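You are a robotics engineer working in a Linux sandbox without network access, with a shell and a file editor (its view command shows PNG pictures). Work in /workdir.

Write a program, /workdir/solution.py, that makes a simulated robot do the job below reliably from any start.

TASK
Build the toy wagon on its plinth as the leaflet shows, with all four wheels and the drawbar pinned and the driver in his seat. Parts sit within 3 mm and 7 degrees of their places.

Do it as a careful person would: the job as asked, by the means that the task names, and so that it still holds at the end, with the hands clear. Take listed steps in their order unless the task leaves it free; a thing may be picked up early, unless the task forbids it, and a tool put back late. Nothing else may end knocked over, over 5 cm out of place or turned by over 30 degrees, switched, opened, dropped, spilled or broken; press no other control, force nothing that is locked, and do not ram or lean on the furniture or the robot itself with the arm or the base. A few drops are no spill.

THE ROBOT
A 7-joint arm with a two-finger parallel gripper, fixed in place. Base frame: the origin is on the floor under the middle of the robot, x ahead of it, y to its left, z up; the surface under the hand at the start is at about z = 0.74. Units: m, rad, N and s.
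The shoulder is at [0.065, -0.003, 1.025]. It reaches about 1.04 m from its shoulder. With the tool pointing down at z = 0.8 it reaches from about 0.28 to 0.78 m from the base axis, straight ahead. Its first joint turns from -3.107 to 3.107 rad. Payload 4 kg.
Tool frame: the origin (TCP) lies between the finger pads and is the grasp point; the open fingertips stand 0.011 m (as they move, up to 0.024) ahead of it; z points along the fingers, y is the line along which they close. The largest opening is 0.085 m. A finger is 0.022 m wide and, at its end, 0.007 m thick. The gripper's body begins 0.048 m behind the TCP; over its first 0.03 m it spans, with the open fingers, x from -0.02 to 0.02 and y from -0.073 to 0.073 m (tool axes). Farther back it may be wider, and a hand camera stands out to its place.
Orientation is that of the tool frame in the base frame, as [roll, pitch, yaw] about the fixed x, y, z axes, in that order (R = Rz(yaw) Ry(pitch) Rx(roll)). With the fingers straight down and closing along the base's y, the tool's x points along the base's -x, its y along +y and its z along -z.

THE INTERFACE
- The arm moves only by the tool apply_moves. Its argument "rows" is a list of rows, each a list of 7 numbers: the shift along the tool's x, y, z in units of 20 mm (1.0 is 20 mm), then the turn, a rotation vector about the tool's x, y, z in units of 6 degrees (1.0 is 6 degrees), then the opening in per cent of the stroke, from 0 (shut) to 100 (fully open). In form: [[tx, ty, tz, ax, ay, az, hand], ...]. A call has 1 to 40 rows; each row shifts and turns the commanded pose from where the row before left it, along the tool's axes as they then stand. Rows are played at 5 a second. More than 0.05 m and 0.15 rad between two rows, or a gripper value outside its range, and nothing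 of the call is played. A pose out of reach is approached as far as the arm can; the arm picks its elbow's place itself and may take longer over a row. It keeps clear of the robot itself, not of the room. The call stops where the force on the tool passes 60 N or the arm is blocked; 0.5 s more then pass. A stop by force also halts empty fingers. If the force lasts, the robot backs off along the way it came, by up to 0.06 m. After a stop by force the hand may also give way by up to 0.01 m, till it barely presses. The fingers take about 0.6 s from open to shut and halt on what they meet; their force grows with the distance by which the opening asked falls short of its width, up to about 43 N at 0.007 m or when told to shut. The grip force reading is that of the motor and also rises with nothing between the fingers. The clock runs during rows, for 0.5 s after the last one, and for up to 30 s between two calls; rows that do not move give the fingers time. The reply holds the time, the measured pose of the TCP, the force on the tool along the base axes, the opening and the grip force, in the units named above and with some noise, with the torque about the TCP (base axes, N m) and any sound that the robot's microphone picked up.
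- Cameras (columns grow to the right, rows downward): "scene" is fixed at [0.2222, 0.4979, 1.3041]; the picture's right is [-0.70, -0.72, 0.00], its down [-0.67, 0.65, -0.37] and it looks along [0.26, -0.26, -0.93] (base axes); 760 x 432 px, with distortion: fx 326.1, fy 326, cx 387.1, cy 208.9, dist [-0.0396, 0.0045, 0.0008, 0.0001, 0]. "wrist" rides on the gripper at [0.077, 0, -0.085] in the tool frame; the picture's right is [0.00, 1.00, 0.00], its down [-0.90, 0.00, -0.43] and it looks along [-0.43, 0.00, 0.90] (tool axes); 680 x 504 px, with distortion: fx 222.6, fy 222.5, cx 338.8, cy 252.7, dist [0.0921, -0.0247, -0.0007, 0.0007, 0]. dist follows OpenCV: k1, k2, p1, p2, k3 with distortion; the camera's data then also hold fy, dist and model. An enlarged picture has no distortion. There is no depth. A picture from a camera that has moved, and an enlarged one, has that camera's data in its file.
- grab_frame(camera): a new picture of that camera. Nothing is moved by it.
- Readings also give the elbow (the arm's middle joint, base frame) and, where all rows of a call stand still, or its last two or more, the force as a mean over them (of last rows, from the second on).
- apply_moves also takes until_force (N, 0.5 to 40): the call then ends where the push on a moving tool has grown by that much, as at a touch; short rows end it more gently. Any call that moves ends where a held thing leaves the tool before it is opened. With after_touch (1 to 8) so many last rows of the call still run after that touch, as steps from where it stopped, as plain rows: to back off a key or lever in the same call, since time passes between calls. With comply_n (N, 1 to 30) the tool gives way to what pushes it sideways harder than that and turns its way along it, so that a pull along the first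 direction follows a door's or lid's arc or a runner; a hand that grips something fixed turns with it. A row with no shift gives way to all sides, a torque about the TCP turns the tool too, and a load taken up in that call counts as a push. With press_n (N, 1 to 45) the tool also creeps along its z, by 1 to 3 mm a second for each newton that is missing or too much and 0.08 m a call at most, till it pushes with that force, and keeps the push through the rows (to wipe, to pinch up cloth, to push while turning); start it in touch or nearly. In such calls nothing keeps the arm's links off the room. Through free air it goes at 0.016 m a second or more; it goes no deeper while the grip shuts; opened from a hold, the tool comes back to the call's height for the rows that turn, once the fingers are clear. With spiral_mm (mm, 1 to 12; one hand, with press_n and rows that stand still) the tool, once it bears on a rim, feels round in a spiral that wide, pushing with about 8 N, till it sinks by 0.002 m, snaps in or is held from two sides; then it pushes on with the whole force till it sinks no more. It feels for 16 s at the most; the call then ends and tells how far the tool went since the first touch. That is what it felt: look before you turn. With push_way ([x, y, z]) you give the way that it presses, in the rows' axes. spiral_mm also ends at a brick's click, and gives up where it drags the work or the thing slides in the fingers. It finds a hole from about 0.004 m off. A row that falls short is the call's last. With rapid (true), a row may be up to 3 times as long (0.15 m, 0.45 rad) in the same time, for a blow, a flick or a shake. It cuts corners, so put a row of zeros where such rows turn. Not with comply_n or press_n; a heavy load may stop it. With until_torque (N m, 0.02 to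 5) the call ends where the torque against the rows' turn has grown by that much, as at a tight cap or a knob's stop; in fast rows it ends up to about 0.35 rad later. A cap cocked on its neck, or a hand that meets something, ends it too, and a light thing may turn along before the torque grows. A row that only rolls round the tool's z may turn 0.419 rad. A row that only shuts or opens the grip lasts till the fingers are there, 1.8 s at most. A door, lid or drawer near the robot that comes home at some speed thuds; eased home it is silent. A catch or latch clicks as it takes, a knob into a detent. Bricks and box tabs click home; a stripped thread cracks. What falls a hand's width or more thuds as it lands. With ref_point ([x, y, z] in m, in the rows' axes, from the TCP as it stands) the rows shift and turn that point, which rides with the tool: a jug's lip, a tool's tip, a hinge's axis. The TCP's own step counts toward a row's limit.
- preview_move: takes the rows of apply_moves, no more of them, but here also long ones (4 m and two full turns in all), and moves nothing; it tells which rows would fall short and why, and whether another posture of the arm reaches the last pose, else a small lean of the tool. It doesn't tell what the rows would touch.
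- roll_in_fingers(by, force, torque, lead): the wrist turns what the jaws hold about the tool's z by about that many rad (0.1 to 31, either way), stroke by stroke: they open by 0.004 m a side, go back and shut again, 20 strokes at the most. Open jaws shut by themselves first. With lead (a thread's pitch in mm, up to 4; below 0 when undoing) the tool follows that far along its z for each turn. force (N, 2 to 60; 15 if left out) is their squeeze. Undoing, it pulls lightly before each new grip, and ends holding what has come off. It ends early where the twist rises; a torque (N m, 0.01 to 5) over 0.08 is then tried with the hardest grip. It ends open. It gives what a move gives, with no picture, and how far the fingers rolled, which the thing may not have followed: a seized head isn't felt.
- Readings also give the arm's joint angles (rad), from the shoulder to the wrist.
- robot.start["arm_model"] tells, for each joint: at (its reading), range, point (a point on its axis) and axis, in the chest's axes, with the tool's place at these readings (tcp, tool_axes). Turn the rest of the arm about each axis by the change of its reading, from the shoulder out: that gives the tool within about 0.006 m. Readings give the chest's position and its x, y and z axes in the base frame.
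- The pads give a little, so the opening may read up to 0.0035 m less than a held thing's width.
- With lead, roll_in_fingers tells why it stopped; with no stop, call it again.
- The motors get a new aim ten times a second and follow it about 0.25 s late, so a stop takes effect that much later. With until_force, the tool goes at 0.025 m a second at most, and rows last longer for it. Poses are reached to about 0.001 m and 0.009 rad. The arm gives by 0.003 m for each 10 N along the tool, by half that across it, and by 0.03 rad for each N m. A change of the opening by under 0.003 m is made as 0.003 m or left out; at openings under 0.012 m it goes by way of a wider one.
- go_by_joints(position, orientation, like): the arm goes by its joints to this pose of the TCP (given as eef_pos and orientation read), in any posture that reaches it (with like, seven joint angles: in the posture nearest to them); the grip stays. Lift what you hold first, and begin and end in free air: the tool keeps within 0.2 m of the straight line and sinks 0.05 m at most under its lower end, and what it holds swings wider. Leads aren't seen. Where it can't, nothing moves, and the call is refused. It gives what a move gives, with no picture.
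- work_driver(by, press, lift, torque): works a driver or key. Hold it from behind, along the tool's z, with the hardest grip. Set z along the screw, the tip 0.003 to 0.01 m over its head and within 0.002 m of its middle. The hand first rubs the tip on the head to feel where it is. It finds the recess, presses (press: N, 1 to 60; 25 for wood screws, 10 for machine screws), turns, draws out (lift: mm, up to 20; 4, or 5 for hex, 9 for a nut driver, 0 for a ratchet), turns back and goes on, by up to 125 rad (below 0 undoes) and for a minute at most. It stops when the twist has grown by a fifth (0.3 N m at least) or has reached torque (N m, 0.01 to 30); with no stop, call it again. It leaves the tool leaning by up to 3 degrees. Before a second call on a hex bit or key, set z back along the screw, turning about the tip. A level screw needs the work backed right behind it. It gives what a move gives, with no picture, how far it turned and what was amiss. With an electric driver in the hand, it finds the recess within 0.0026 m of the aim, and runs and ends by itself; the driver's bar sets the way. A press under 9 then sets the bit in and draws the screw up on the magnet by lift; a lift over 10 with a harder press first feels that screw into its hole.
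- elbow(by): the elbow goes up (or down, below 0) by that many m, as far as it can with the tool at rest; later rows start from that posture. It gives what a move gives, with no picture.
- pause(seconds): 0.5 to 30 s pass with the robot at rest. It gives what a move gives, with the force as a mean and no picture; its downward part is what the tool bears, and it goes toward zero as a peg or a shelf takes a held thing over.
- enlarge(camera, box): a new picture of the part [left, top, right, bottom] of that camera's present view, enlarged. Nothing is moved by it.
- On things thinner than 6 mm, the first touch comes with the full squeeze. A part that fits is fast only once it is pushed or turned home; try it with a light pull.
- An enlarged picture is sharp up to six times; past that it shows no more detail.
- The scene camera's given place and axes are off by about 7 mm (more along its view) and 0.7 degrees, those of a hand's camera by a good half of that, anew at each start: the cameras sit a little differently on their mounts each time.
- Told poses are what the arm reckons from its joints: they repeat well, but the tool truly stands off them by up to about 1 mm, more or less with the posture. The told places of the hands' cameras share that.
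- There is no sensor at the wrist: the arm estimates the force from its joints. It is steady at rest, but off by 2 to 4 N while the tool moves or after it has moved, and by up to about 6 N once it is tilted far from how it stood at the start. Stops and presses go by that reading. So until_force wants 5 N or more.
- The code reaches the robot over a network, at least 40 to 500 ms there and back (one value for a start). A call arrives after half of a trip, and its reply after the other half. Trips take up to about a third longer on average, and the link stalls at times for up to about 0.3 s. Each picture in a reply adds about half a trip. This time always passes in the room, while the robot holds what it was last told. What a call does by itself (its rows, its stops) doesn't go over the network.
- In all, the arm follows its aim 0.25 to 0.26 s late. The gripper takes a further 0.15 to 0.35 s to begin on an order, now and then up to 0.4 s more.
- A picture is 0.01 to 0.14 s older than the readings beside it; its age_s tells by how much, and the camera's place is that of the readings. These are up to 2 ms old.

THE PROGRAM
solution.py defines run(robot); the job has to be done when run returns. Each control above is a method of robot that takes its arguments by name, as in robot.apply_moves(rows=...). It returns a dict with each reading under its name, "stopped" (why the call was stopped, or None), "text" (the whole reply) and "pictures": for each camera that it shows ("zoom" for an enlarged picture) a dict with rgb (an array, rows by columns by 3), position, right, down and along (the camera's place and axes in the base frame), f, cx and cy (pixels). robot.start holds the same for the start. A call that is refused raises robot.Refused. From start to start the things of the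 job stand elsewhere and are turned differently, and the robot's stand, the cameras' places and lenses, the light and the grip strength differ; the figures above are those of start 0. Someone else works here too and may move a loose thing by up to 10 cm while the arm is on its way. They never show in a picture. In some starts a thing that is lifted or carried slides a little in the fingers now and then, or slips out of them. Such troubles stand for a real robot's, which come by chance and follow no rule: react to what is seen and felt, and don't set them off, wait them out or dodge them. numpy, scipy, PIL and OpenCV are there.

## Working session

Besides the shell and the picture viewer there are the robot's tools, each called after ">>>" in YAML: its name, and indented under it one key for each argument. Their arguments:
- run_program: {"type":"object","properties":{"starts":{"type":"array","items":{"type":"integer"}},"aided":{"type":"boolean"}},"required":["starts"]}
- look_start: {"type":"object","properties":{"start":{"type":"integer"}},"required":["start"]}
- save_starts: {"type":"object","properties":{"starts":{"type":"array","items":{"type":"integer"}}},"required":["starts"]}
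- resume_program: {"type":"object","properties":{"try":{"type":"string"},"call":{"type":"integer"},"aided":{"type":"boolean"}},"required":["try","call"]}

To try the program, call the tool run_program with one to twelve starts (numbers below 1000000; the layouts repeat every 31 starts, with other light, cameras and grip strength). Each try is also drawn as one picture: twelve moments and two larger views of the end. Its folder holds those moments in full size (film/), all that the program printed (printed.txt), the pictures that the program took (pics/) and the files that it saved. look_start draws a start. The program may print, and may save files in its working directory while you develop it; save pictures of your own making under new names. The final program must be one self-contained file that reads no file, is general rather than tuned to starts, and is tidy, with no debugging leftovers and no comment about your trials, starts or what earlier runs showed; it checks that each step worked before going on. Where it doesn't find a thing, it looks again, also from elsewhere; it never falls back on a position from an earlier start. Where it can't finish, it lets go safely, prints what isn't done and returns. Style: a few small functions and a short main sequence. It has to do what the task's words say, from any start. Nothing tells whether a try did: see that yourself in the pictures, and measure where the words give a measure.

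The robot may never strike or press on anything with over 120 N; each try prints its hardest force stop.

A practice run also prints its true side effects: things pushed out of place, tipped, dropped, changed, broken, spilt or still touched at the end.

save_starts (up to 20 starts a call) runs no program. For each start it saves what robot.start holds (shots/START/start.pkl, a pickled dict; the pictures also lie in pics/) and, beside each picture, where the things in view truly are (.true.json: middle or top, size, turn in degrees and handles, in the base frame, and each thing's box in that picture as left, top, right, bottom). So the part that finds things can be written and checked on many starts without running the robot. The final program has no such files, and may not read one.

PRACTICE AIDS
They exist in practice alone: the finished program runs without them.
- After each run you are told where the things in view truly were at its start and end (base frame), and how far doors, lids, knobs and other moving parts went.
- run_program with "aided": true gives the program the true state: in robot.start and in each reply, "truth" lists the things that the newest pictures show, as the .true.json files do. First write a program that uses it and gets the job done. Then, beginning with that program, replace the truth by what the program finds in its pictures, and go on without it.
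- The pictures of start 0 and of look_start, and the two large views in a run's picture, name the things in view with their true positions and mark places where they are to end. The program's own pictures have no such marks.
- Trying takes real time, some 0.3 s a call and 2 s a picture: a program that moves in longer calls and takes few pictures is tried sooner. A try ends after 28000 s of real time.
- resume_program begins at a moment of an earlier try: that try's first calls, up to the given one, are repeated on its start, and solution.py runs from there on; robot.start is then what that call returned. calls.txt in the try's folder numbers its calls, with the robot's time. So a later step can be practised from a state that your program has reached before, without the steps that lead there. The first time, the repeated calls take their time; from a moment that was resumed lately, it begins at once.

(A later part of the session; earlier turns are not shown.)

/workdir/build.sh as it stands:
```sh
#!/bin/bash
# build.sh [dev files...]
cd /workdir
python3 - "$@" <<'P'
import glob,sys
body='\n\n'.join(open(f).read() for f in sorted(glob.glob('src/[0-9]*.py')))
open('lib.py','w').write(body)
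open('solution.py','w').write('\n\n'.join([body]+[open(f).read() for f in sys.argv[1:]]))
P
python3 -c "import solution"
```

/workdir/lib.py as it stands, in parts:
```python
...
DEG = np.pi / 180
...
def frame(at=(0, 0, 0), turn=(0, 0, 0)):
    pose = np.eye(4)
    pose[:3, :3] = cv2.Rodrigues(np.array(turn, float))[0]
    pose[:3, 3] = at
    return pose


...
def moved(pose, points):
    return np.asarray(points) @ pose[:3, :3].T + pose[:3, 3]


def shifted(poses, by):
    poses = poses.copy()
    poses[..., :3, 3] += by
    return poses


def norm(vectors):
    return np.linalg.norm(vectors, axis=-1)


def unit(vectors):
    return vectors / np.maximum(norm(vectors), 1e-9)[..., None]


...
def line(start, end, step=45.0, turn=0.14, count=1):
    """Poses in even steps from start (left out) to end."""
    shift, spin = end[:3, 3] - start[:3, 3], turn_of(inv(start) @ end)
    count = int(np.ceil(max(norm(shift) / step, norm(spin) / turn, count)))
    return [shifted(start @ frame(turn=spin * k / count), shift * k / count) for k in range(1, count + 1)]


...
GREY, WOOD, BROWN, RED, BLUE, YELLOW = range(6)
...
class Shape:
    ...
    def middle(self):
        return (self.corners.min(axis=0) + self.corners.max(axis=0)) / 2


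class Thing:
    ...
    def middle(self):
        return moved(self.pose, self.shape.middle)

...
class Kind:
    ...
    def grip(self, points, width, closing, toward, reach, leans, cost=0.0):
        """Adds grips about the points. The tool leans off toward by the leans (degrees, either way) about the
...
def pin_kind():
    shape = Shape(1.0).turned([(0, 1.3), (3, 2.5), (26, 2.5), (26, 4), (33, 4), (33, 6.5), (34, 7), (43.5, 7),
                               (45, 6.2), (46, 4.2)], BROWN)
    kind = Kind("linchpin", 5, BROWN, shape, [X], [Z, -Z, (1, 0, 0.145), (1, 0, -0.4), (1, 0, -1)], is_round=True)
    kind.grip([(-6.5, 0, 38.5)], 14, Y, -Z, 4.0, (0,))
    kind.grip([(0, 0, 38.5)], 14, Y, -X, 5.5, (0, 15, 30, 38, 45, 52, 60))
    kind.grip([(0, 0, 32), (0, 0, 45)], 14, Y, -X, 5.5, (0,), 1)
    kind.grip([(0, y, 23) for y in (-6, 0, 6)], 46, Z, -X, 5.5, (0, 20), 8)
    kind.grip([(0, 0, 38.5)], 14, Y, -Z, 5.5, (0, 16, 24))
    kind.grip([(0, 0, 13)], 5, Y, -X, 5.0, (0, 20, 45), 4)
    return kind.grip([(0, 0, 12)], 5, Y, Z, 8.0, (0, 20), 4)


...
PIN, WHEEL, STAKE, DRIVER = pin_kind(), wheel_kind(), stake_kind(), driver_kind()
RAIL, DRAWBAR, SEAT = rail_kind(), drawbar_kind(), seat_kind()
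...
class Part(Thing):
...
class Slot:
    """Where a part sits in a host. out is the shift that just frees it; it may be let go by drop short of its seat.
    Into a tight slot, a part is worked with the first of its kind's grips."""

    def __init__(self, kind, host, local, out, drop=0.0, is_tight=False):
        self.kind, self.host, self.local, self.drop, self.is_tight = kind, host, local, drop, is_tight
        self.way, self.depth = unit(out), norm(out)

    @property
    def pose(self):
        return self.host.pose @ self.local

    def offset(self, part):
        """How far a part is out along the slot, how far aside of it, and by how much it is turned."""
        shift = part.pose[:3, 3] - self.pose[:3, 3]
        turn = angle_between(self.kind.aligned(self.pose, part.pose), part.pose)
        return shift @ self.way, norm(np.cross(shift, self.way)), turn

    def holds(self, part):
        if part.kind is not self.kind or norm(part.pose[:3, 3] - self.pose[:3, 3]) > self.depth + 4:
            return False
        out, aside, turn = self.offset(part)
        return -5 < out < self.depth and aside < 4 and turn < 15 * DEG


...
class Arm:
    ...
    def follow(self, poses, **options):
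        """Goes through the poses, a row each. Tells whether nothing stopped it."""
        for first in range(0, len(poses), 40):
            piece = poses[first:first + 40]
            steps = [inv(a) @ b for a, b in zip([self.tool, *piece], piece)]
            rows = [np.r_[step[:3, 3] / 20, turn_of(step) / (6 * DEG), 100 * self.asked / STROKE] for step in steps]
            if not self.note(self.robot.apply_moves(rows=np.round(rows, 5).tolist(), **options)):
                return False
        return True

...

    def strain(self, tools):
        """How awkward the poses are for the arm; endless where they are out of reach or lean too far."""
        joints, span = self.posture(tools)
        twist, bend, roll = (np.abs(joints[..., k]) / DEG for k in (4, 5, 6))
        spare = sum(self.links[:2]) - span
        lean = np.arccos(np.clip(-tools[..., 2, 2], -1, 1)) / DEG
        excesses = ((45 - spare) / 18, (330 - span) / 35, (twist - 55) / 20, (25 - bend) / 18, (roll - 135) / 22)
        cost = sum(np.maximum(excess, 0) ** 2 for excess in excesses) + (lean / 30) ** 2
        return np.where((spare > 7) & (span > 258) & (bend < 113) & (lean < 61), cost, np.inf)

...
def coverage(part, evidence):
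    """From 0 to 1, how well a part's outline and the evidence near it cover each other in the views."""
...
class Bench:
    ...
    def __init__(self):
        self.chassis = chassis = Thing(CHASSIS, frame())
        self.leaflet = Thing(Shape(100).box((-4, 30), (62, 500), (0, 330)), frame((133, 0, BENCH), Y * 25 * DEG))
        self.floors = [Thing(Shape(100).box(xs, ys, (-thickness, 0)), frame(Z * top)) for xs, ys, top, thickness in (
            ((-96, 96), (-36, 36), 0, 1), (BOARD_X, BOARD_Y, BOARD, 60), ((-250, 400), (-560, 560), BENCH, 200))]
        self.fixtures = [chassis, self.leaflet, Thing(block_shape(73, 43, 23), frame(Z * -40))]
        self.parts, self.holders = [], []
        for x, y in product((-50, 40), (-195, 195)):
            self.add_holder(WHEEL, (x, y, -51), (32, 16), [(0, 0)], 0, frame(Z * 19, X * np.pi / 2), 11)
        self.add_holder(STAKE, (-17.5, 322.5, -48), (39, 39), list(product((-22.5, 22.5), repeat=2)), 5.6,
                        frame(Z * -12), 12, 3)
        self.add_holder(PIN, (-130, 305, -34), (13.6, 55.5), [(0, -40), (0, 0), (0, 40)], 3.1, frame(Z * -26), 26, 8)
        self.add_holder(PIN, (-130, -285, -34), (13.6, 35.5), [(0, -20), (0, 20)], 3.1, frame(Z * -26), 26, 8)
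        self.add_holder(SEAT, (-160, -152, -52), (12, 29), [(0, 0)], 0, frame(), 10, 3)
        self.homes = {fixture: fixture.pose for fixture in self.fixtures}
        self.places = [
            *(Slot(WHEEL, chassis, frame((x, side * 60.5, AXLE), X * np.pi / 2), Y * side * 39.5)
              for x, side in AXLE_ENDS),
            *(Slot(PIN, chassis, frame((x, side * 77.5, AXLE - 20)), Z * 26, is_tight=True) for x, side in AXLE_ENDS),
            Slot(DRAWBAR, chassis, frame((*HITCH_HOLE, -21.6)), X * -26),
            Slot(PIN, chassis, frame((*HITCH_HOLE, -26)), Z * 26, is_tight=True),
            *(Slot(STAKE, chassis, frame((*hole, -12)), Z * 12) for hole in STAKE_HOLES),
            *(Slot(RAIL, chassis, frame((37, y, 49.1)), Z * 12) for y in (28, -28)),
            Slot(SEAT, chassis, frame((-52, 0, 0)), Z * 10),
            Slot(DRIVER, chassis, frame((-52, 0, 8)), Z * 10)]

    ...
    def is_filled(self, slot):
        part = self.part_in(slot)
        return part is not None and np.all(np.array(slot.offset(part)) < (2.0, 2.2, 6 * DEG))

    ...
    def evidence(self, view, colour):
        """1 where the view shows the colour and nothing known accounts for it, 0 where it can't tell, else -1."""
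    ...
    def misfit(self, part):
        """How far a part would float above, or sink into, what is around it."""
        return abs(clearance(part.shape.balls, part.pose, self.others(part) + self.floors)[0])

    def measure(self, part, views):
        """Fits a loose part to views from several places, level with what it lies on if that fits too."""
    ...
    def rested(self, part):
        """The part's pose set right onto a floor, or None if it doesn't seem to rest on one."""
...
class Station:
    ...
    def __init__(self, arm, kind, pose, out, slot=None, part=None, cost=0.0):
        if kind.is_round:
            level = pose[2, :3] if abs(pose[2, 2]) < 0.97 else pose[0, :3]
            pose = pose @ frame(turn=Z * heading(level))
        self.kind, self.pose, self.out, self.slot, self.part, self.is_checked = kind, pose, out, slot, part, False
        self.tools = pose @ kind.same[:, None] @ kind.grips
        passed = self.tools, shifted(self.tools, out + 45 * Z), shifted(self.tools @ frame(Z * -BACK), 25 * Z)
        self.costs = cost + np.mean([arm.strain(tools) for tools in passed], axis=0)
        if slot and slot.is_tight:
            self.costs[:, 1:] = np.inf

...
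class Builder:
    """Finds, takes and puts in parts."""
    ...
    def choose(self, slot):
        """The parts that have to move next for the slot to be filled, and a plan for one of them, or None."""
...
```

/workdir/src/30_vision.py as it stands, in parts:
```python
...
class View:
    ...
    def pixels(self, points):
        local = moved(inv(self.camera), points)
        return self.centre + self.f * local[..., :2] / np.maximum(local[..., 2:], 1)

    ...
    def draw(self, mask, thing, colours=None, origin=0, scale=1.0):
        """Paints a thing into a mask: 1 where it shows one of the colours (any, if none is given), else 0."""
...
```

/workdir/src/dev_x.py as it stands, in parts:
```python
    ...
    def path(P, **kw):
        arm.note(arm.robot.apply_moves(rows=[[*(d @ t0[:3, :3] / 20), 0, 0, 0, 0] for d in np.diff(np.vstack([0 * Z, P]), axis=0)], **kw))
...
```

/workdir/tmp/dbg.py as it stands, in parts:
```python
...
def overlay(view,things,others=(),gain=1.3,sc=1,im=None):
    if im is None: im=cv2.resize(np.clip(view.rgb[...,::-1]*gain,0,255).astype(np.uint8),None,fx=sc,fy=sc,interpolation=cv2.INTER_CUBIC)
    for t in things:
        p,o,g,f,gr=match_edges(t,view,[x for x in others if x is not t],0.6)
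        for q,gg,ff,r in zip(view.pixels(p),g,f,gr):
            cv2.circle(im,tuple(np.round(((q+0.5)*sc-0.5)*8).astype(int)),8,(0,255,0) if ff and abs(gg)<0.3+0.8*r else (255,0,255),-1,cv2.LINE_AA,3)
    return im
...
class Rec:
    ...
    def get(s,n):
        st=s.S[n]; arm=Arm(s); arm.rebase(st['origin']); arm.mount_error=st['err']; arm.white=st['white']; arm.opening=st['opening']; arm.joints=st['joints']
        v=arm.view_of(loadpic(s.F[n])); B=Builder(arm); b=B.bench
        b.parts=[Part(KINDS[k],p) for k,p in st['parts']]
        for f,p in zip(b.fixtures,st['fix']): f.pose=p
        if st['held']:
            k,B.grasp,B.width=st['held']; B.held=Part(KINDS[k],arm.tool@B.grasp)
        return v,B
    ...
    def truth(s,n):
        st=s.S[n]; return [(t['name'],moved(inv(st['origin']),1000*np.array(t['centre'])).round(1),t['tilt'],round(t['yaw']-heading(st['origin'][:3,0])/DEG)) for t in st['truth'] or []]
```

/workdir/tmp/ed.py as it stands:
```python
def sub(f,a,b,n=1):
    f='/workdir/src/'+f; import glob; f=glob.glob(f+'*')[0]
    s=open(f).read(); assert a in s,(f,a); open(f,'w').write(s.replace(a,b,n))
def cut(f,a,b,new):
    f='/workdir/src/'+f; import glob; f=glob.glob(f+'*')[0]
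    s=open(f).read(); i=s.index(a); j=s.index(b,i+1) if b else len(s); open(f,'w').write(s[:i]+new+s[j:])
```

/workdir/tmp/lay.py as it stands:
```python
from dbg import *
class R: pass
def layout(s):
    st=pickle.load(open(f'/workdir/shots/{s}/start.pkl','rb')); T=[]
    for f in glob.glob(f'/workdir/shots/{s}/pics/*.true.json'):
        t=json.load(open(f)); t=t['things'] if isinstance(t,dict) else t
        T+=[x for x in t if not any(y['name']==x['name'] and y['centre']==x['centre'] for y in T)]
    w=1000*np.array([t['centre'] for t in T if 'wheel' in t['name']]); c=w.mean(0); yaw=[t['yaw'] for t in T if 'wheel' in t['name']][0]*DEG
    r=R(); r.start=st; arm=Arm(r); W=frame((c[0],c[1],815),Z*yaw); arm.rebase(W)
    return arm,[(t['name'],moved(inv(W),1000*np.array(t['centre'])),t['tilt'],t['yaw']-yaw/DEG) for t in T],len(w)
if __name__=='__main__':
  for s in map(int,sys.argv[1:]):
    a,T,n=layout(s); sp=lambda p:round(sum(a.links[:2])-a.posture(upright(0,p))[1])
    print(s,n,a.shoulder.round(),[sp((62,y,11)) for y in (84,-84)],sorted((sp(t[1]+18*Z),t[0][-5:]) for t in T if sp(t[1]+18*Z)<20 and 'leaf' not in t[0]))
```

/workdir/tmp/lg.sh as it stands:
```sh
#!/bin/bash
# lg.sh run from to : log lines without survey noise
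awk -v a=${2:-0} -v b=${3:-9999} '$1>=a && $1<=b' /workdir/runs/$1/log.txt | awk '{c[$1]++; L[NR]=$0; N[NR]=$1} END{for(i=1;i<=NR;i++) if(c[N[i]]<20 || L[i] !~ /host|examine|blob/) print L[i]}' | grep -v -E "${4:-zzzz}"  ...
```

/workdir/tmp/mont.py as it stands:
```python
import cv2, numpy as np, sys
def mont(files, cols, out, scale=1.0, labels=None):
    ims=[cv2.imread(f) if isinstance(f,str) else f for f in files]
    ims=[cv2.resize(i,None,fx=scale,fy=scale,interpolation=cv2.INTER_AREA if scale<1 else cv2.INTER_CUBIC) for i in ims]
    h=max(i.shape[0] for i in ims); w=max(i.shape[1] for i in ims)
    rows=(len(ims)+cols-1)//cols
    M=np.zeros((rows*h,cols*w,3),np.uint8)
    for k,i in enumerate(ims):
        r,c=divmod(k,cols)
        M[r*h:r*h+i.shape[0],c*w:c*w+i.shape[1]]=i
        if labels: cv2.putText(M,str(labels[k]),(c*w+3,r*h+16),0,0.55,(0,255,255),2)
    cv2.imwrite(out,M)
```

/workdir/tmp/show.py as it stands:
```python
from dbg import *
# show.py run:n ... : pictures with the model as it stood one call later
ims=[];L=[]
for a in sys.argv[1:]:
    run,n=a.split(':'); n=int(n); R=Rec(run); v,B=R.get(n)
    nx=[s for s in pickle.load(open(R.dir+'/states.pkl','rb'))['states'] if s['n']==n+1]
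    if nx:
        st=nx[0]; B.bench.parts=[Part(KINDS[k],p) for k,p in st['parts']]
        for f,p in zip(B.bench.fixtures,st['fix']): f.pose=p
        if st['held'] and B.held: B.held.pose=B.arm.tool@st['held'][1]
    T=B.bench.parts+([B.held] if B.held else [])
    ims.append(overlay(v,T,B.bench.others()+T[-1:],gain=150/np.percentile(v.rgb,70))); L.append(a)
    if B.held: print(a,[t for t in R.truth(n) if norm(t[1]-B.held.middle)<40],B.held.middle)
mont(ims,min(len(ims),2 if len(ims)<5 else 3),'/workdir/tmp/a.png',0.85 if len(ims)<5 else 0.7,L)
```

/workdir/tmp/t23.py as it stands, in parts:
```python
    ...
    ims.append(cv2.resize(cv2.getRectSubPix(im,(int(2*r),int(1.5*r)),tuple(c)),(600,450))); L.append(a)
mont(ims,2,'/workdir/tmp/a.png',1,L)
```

```bash
cd /workdir && python3 - <<'P'
import sys; sys.path.insert(0,'tmp')
from ed import *
sub('50_',"(13.6, 55.5), [(0, -40), (0, 0), (0, 40)], 3.1,","(13.9, 55.9), [(0, -40), (0, 0), (0, 40)], 3,")
sub('50_',"(13.6, 35.5), [(0, -20), (0, 20)], 3.1,","(13.9, 35.9), [(0, -20), (0, 20)], 3,")
sub('50_',"(-160, -152, -52), (12, 29), [(0, 0)], 0, frame(), 10, 3)","(-160, -150, -50), (11.9, 31.9), [(0, 0)], 0, frame(), 10, 3)")
sub('40_','''        for first in range(0, len(poses), 40):
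            piece = poses[first:first + 40]
            steps''','''        poses = [self.within_reach(pose) for pose in poses]
        while poses:
            poses = line(self.tool, poses[0], 49, 0.149) + poses[1:]
            piece, poses = poses[:40], poses[40:]
            steps''')
sub('40_','''    def strain(self, tools):''','''    def within_reach(self, pose):
        """The pose, leaned outward by as much as the arm is too short for it."""
        at, z, hand = pose[:3, 3], pose[:3, 2], self.links[2]
        wrist = at - hand * z - self.shoulder
        lack, axis = max(norm(wrist) + 5 - sum(self.links[:2]), 0), np.cross(z, unit(wrist))
        return frame(at, axis * lack / hand / max(axis @ axis, 0.3)) @ shifted(pose, -at)

    def strain(self, tools):''')
sub('40_','''        excesses = ((45 - spare) / 18, (330 - span) / 35, (twist - 55) / 20, (25 - bend) / 18, (roll - 135) / 22)''','''        excesses = ((45 - spare) / 18, (10 - spare) / 4, (330 - span) / 35, (twist - 55) / 20, (25 - bend) / 18,
                    (roll - 135) / 22)''')
sub('40_',"(spare > 7)","(spare > -15)")
sub('25_',"kind.grip([(-6.5, 0, 38.5)], 14, Y, -Z, 4.0, (0,))","kind.grip([(-6.5, 0, 38.5)], 14, Y, -Z, 4.0, (0,)).grip([(-7, 0, 39)], 14, Y, -Z, 5.0, (12,))")
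sub('25_',"    kind.grip([(0, y, 23) for y in (-6, 0, 6)], 46, Z, -X, 5.5, (0, 20), 8)\n","")
sub('25_',"a part is worked with the first of its kind's grips.","a part is worked with one of the first six of its kind's grips.")
sub('60_',"self.costs[:, 1:] = np.inf","self.costs[:, 1::2] = self.costs[:, 6:] = np.inf")
P
./build.sh src/dev_log.py; python3 tmp/t20.py | awk '$4>-40 && $3=="el"' | sed 's/.*diff//' | tr -d '[]' | awk '{s+=$1; q+=$1*$1; n++; printf "%s ",$1} END{print "\nmean",s/n,"sd",sqrt(q/n-(s/n)^2)}'
cat > tmp/t8.py <<'P'
import sys,os; sys.path.insert(0,'/workdir/tmp')
from lay import *
def world(s):
    arm,T,_=layout(s); B=Builder(arm); b=B.bench
    b.parts=[Part(h.kind,h.pose) for h in b.holders if h.kind in (WHEEL,STAKE)]
    for n,c,tilt,yaw in T:
        k=next((k for k in (PIN,RAIL,DRAWBAR,SEAT,DRIVER) if k.name in n),None)
        if not k: continue
        p=frame(turn=Z*yaw*DEG)@frame(turn=X*tilt*DEG) if k in(PIN,DRIVER) else frame(turn=Z*(yaw+90)*DEG)
        part=Part(k,shifted(p,c-moved(p,k.shape.middle))); r=b.rested(part)
        if r is not None: part.pose=r
        b.parts.append(part)
    return B
def dry(B,verbose=False):
    b=B.bench; n=0; notes=[]
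    for slot in b.places:
      for k in range(8):
        if b.is_filled(slot): break
        parts,tr=B.choose(slot)
        if not parts: notes.append('(missing %s)'%slot.kind.name); b.parts.append(Part(slot.kind,slot.pose)); break
        if tr is None:
            notes.append('NO PLAN %s for %d %s'%(parts[0].kind.name,b.places.index(slot),[(p.middle.round().tolist(),p.pose[:3,2].round(1).tolist()) for p in parts])); b.parts.remove(parts[0]); continue
        a,g,e=tr; n+=1; c=a.costs[:,g].min(),e.costs[:,g].min()
        if verbose or max(c)>13: notes.append('%s%s g%d %s %.0f>%s %.0f'%('ASIDE ' if a.kind is not slot.kind else '',a.kind.name,g,a.part.middle[:2].round().astype(int),c[0],e.pose[:2,3].round().astype(int),c[1]))
        a.part.pose=e.slot.pose if e.slot else e.pose
    return n,notes
if __name__=='__main__':
  lib.DEBUG=False
  for s in map(int,sys.argv[1:]):
    t=time.time(); n,notes=dry(world(s)); print(s,n,'%.0fs'%(time.time()-t),'; '.join(notes),flush=True)
P
export OMP_NUM_THREADS=1 OPENBLAS_NUM_THREADS=1; (python3 tmp/t8.py $(seq 0 15) > tmp/o1.txt & python3 tmp/t8.py $(seq 16 30) > tmp/o2.txt; wait); cat tmp/o1.txt tmp/o2.txt
```

```text
-2. -1.5 -1.4 -2.1 -0.8 -2.9 -2.1 -1.9 0. -1.3 -0.5 -0.9 -2. -4.7 -1.8 -1.1 -0.9 0.3 -1.3 -1.6 
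mean -1.525 sd 1.03965
0 24 6s linchpin g15 [ 56 386] 21>[-130  345] 4; (missing linchpin); (missing driver)
1 23 5s (missing linchpin); (missing linchpin)
2 19 5s NO PLAN linchpin for 9 [([-63.0, 279.0, -56.0], [-0.5, 0.9, 0.0])]; (missing linchpin); (missing seat); (missing driver)
3 24 5s (missing seat); (missing driver)
4 24 5s (missing linchpin); (missing driver)
5 24 6s (missing seat); (missing driver)
6 25 6s (missing seat); (missing driver)
7 20 4s linchpin g20 [  13 -389] 17>[-142  200] 0; (missing linchpin); (missing linchpin); (missing linchpin)
8 24 6s (missing linchpin); (missing driver)
9 24 6s (missing seat); (missing driver)
10 25 6s (missing seat); (missing driver)
11 24 6s (missing linchpin); (missing driver)
12 21 5s NO PLAN linchpin for 7 [([-19.0, 387.0, -56.0], [0.8, 0.6, 0.0])]; (missing linchpin); (missing linchpin); (missing driver)
13 24 6s (missing linchpin); (missing driver)
14 25 6s (missing seat); (missing driver)
15 21 5s (missing linchpin); (missing linchpin)
16 18 5s NO PLAN linchpin for 6 [([60.0, 227.0, -56.0], [-1.0, -0.2, 0.0])]; (missing linchpin); (missing linchpin); (missing linchpin); NO PLAN side rail for 15 [([45.0, -410.0, -58.0], [0.0, 0.0, 1.0])]; (missing side rail)
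17 20 5s NO PLAN linchpin for 7 [([92.0, 381.0, -56.0], [-0.6, 0.8, 0.0])]; (missing linchpin); (missing linchpin); (missing driver)
18 20 4s (missing linchpin); (missing driver)
19 22 6s NO PLAN linchpin for 9 [([-182.0, -163.0, -56.0], [0.5, 0.9, 0.0])]; (missing linchpin); (missing seat); (missing driver)
20 21 5s (missing linchpin); (missing linchpin)
21 22 5s (missing seat); (missing driver)
22 24 6s (missing seat); (missing driver)
23 24 6s (missing seat); (missing driver)
24 25 7s NO PLAN side rail for 15 [([-120.0, 14.0, -58.0], [0.0, 0.0, 1.0])]; (missing side rail); (missing seat); (missing driver)
25 24 6s (missing seat); (missing driver)
26 25 6s (missing seat); (missing driver)
27 20 5s NO PLAN linchpin for 7 [([-95.0, -271.0, -56.0], [-0.1, -1.0, 0.0])]; (missing linchpin); (missing linchpin); side rail g21 [ -41 -360] 18>[ 37 -28] 1; NO PLAN seat for 16 [([-180.0, -302.0, -42.0], [0.0, 0.0, 1.0])]; (missing seat); (missing driver)
28 19 4s (missing linchpin); (missing linchpin)
29 24 5s (missing linchpin); (missing driver)
30 23 6s NO PLAN side rail for 15 [([-60.0, -234.0, -58.0], [0.0, 0.0, 1.0])]; (missing side rail); (missing seat); (missing driver)
```

```bash
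cd /workdir && cat > tmp/t26.py <<'P'
from dbg import *
R=Rec('023_start9'); ims=[]
for ns in ((649,651),):
    V=[R.get(n)[0] for n in ns]; B=R.get(ns[-1])[1]; b=B.bench
    p=next(p for p in b.parts if p.kind is DRIVER); b.parts.remove(p)
    ev={v:b.evidence(v,YELLOW) for v in V}
    print(b.measure(p,V),coverage(p,ev),b.misfit(p))
    for v in V:
        c=tuple(v.pixels(p.middle)); cr=lambda im,s=1:cv2.resize(cv2.getRectSubPix(im,(240*s,180*s),tuple(np.array(c)*s)),(480,360))
        own=v.draw(np.zeros(ev[v].shape,np.uint8),p,[YELLOW])
        ims+=[cr(overlay(v,[p],sc=2),2),cr(np.dstack([own*255,np.uint8((ev[v]+1)*127),own*0]))]
mont(ims,2,'/workdir/tmp/a.png',1,['']*len(ims))
P
python3 tmp/t26.py
```

```text
0.7283950617283951 0.6121082239485668 0.026829240339417026
```

View /workdir/tmp/a.png

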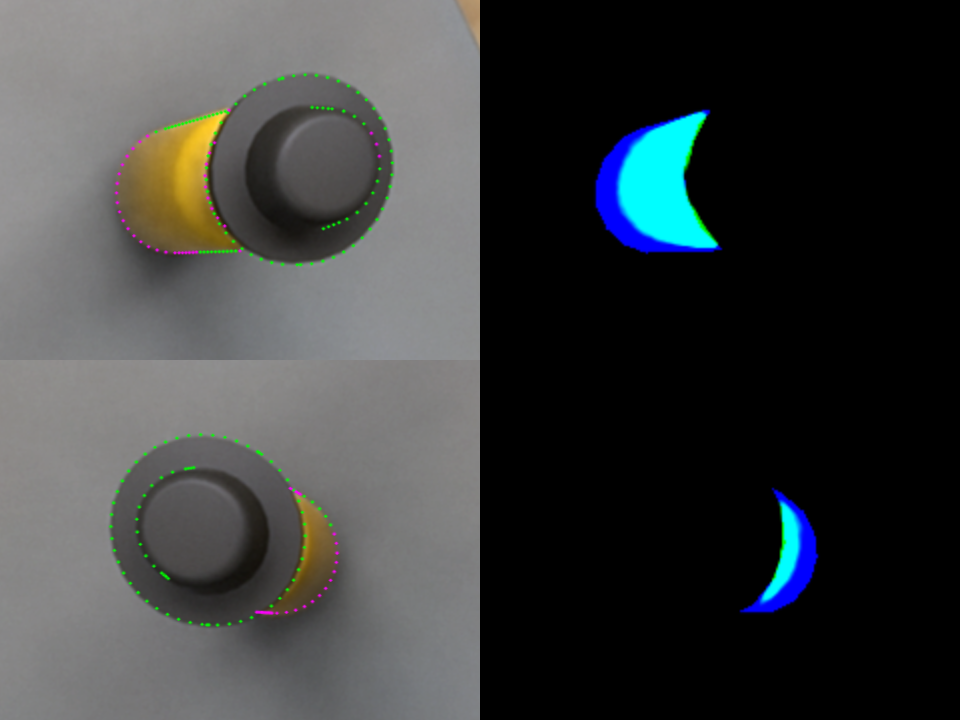

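```bash
cd /workdir && for r in 0 4 9; do tmp/lg.sh 023_start$r 100 700 | grep -E "twisted|examine linch" | grep -B2 -E "examine linchpin \[-?(6|8)" | grep -A1 twisted | sed 's/twisted//; s/examine linchpin/EX/' | tr '\n' '|' | sed 's/--|/\n/g'; echo; done
```

```text
 140  3.1 [1.3 1.3 0.4] sunk 0.2 [-2.7 1.1 0.6]| 142  1.8 [-1.9 1.2 0.1] sunk 0.7 [-1.3 -0.5 3. ]| 146 EX [62. 78. -48.] [2.3 0.1 1.1] 0.96|
 216  4.9 [4.3 0.1 0.1] sunk 0.5 [-1.3 0.6 3.4]| 218  4.6 [0.7 0.3 0.1] sunk -0.2 [-2.2 1.1 4.4]| 222 EX [62. -76. -48.] [1.8 1.1 1.4] 0.92|
 288  4.3 [3. 1.2 0.2] sunk -0.1 [0.5 0.9 1.2]| 290  3.2 [0.3 0.6 0.3] sunk -0.3 [1.6 2. 1.6]| 294 EX [-63. 77. -48.] [0.6 0.8 0.5] 0.99|
 364  2 [1.4 0.5 0.4] sunk 1.4 [-1.1 -0.9 2.7]| 366  1.6 [-0.7 0.2 0.2] sunk 1.3 [-1. 2.6 3.4]| 370 EX [-61. -76. -48.] [1.8 1. 1.3] 0.9|
 176  5 [3.8 0.8 0.1] sunk 0.4 [-1.5 -0.7 8.3]| 178  4 [-0. 0.5 0.2] sunk 0.7 [-1.6 -0. 5.6]| 182 EX [62. 77. -48.] [3.7 0.9 0.6] 0.92|
 194  4.5 [2.2 0.9 0.2] sunk -0.3 [-2.3 0.9 5.1]| 196  2.2 [-0.3 0.8 0.1] sunk 0.1 [0.4 1.2 4.4]| 200 EX [63. 77. -48.] [0.7 0.7 0.7] 0.93|
 246  5 [2. 0.3 0.1] sunk 0.4 [0.3 0.2 6.1]| 248  2.7 [-0.6 0.2 0.3] sunk 0.4 [-1.1 0.2 5.4]| 252 EX [62. -77. -48.] [0.8 1. 0.3] 0.96|
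 321  2.7 [1.9 0.9 0.3] sunk 0.8 [-1.7 0.4 4.3]| 323  3 [-0.9 0.7 0.3] sunk 0.7 [-1. 3.1 4.5]| 327 EX [-61. 77. -48.] [1.2 0.8 1.2] 0.93|
 417  4 [3.3 0.6 0.3] sunk -0.8 [-0.2 0.7 4.8]| 419  2.8 [0.3 0.5 0.2] sunk -0.6 [0.8 0.9 4.3]| 423 EX [-62. -77. -48.] [3. 1.4 1.7] 0.96|
 435  4.5 [1.5 0.4 0.5] sunk -0.8 [-0.4 2.7 4.6]| 439 EX [-62. -77. -48.] [1.4 0.8 0.1] 0.93|
 540  5 [4.1 0.7 0.2] sunk -0.1 [-2.5 3.3 8.5]| 542  4.3 [0.6 0.2 0.1] sunk -0.1 [-0.5 1.8 10.6]| 546 EX [-88. -0. -26.] [0.3 0.6 0.4] 0.87|
 162  3.7 [0.5 1.1 0. ] sunk 1 [-2.2 -1.4 3.7]| 164  1.8 [-1.9 1.8 0.2] sunk 1.6 [-0.3 1. 4.5]| 168 EX [62. 76. -48.] [0.5 0.7 0.5] 0.95|
 224  1.8 [-0.4 0.3 0.3] sunk 1.2 [-0.2 -2.4 8.4]| 226  0.3 [-0.8 0.6 0.3] sunk 1.1 [-3.3 -1. 6.6]| 230 EX [61. -77. -48.] [0.8 1.2 1.3] 0.92|
 285  1.1 [2.1 0.5 0.4] sunk 0.4 [-2.7 -0.6 3.4]| 287  2.4 [-0.7 0.7 0.3] sunk 0.5 [-2. 0.8 5.4]| 291 EX [-62. 77. -48.] [0.8 1.1 1.4] 0.91|
 359  2.9 [1.4 0.9 0.5] sunk 0.9 [-3.8 0.6 6.1]| 361  2.6 [-1.6 1.1 0.3] sunk 1.3 [-1.7 -0.7 6.3]| 365 EX [-63. -76. -48.] [0.5 0.9 0.5] 0.91|
 456  4.5 [1.6 0.2 0.2] sunk 0.2 [-4.1 -0. 13.8]| 458  2.2 [-1.1 0.2 0.3] sunk 0.1 [-3.9 -0.5 15.4]| 462 EX [-88. 1. -26.] [24.5 1.3 3.6] 0.75|
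 486  4 [2.8 0.2 0.4] sunk 0.1 [-1.5 1.5 2.6]| 488  3.2 [-0.2 0.1 0.1] sunk 0 [-1.7 0. 2.7]| 492 EX [-89. 1. -26.] [-0.7 2.3 4.1] 0.87|
```

```bash
cd /workdir && tmp/lg.sh 023_start9 440 498 'loose|STEP|track'; python3 - <<'P'
import sys; sys.path.insert(0,'tmp')
from dbg import *
R=Rec('023_start9')
for n in R.S:
    if 440<n<498: print(n,[(t[1].tolist(),t[2]) for t in R.truth(n) if 'linch' in t[0] and abs(t[1][1])<10],end=' ')
P
python3 tmp/show.py 023_start9:462 023_start9:492 023_start0:146 023_start4:182
```

```text
 440 twisted 2.3 [26.2 1.4 0.4] sunk 0 [-0.7 0. 9.3]
 442 twisted 1.9 [23.4 1.2 0.2] sunk 0.3 [-2. -0.7 10.9]
 444 twisted 3.2 [20.8 1.2 0.3] sunk 0.1 [-2.7 0. 11.3]
 446 twisted 3.7 [17.3 1.1 0.2] sunk 0.4 [-2.4 -0.7 10.3]
 448 twisted 3.8 [15.2 1. 0.3] sunk 0 [-3.9 0.1 12.4]
 450 twisted 3.5 [11.7 0.8 0. ] sunk 0 [-3.5 -1.9 12.9]
 452 twisted 4.3 [8.2 0.6 0.3] sunk 0.2 [-2.3 -1.1 13.2]
 454 twisted 4.3 [4.9 0.3 0.5] sunk -0 [-3.7 1.6 14.6]
 456 twisted 4.5 [1.6 0.2 0.2] sunk 0.2 [-4.1 -0. 13.8]
 458 twisted 2.2 [-1.1 0.2 0.3] sunk 0.1 [-3.9 -0.5 15.4]
 462 host [0.2 1.1 -0. ] -0.05 0.94
 462 examine linchpin [-88. 1. -26.] [24.5 1.3 3.6] 0.75
 466 host [0.2 0.9 -0. ] -0.07 0.95
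 466 examine linchpin [-88. 1. -26.] [24.4 1.6 4.4] 0.9
 466 route 9.5 [([-87, 2, -2], 0, [-88, 1, -26])]
 468 host [0.2 1.2 -0. ] -0.04 0.9
 468 examine linchpin [-88. 1. -26.] [24. 1.8 3.6] 0.84
 472 shut 14 of 14 [0.5 0. 0.5] [-2.6 -1.3 -0.6]
 474 twisted 4.5 [21.4 0.3 0.5] sunk 0.2 [-1.3 -0.3 0.1]
 476 twisted 2.3 [18.3 0.6 0.2] sunk 0.2 [-3.2 0.2 0.1]
 478 twisted 3.9 [15.4 1. 0.4] sunk 0.1 [-1.4 0.2 2.7]
 480 twisted 3.8 [11.9 0.8 0.2] sunk 0.3 [-2. -1.3 1.5]
 482 twisted 4 [8.9 0.3 0.1] sunk 0.2 [-2.4 -0.6 3.7]
 484 twisted 3.9 [5.5 1. 0.2] sunk 0.3 [-2.6 -1.3 1.8]
 486 twisted 4 [2.8 0.2 0.4] sunk 0.1 [-1.5 1.5 2.6]
 488 twisted 3.2 [-0.2 0.1 0.1] sunk 0 [-1.7 0. 2.7]
 492 host [-0.9 1.1 -0.1] -0.03 0.9
 492 examine linchpin [-89. 1. -26.] [-0.7 2.3 4.1] 0.87
 496 host [-0.4 0.6 -0. ] -0.04 0.95
 496 examine linchpin [-88. 1. -26.] [0. 0.1 0.5] 0.96
 496 route 11.8 [([6, 300, -61], 6, [82, 29, -12])]
 498 host [-1.1 0.5 -2.8] 0.04 0.77
 498 examine stake [4. 301. -63.] [1.8 1.7 0.4] 0.94
442 [([-86.1, 2.0, 22.3], 1)] 444 [([-86.1, 1.0, 22.3], 1)] 446 [([-87.1, 1.0, 22.3], 1)] 448 [([-86.1, 1.0, 22.3], 1)] 450 [([-87.1, 1.0, 22.3], 2)] 452 [([-87.1, 1.0, 22.3], 3)] 454 [([-87.2, 0.0, 22.3], 3)] 456 [([-87.1, 1.0, 22.3], 4)] 458 [([-88.1, 1.1, 22.3], 5)] 462 [([-88.1, 1.1, 21.3], 4)] 464 [([-88.1, 1.1, 21.3], 4)] 466 [([-88.1, 1.1, 21.3], 4)] 468 [([-88.1, 1.1, 21.3], 4)] 474 [([-89.2, 0.1, 18.3], 1)] 476 [([-88.1, 1.1, 15.3], 1)] 478 [([-89.2, 0.1, 12.3], 3)] 480 [([-89.2, 0.1, 9.3], 2)] 482 [([-88.2, 0.1, 6.3], 1)] 484 [([-88.1, 1.1, 2.3], 1)] 486 [([-89.2, 0.1, 0.3], 0)] 488 [([-89.2, 0.1, -2.7], 1)] 492 [([-89.2, 0.1, -2.7], 1)] 494 [([-89.2, 0.1, -2.7], 1)] 496 [([-89.2, 0.1, -2.7], 1)] 
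```

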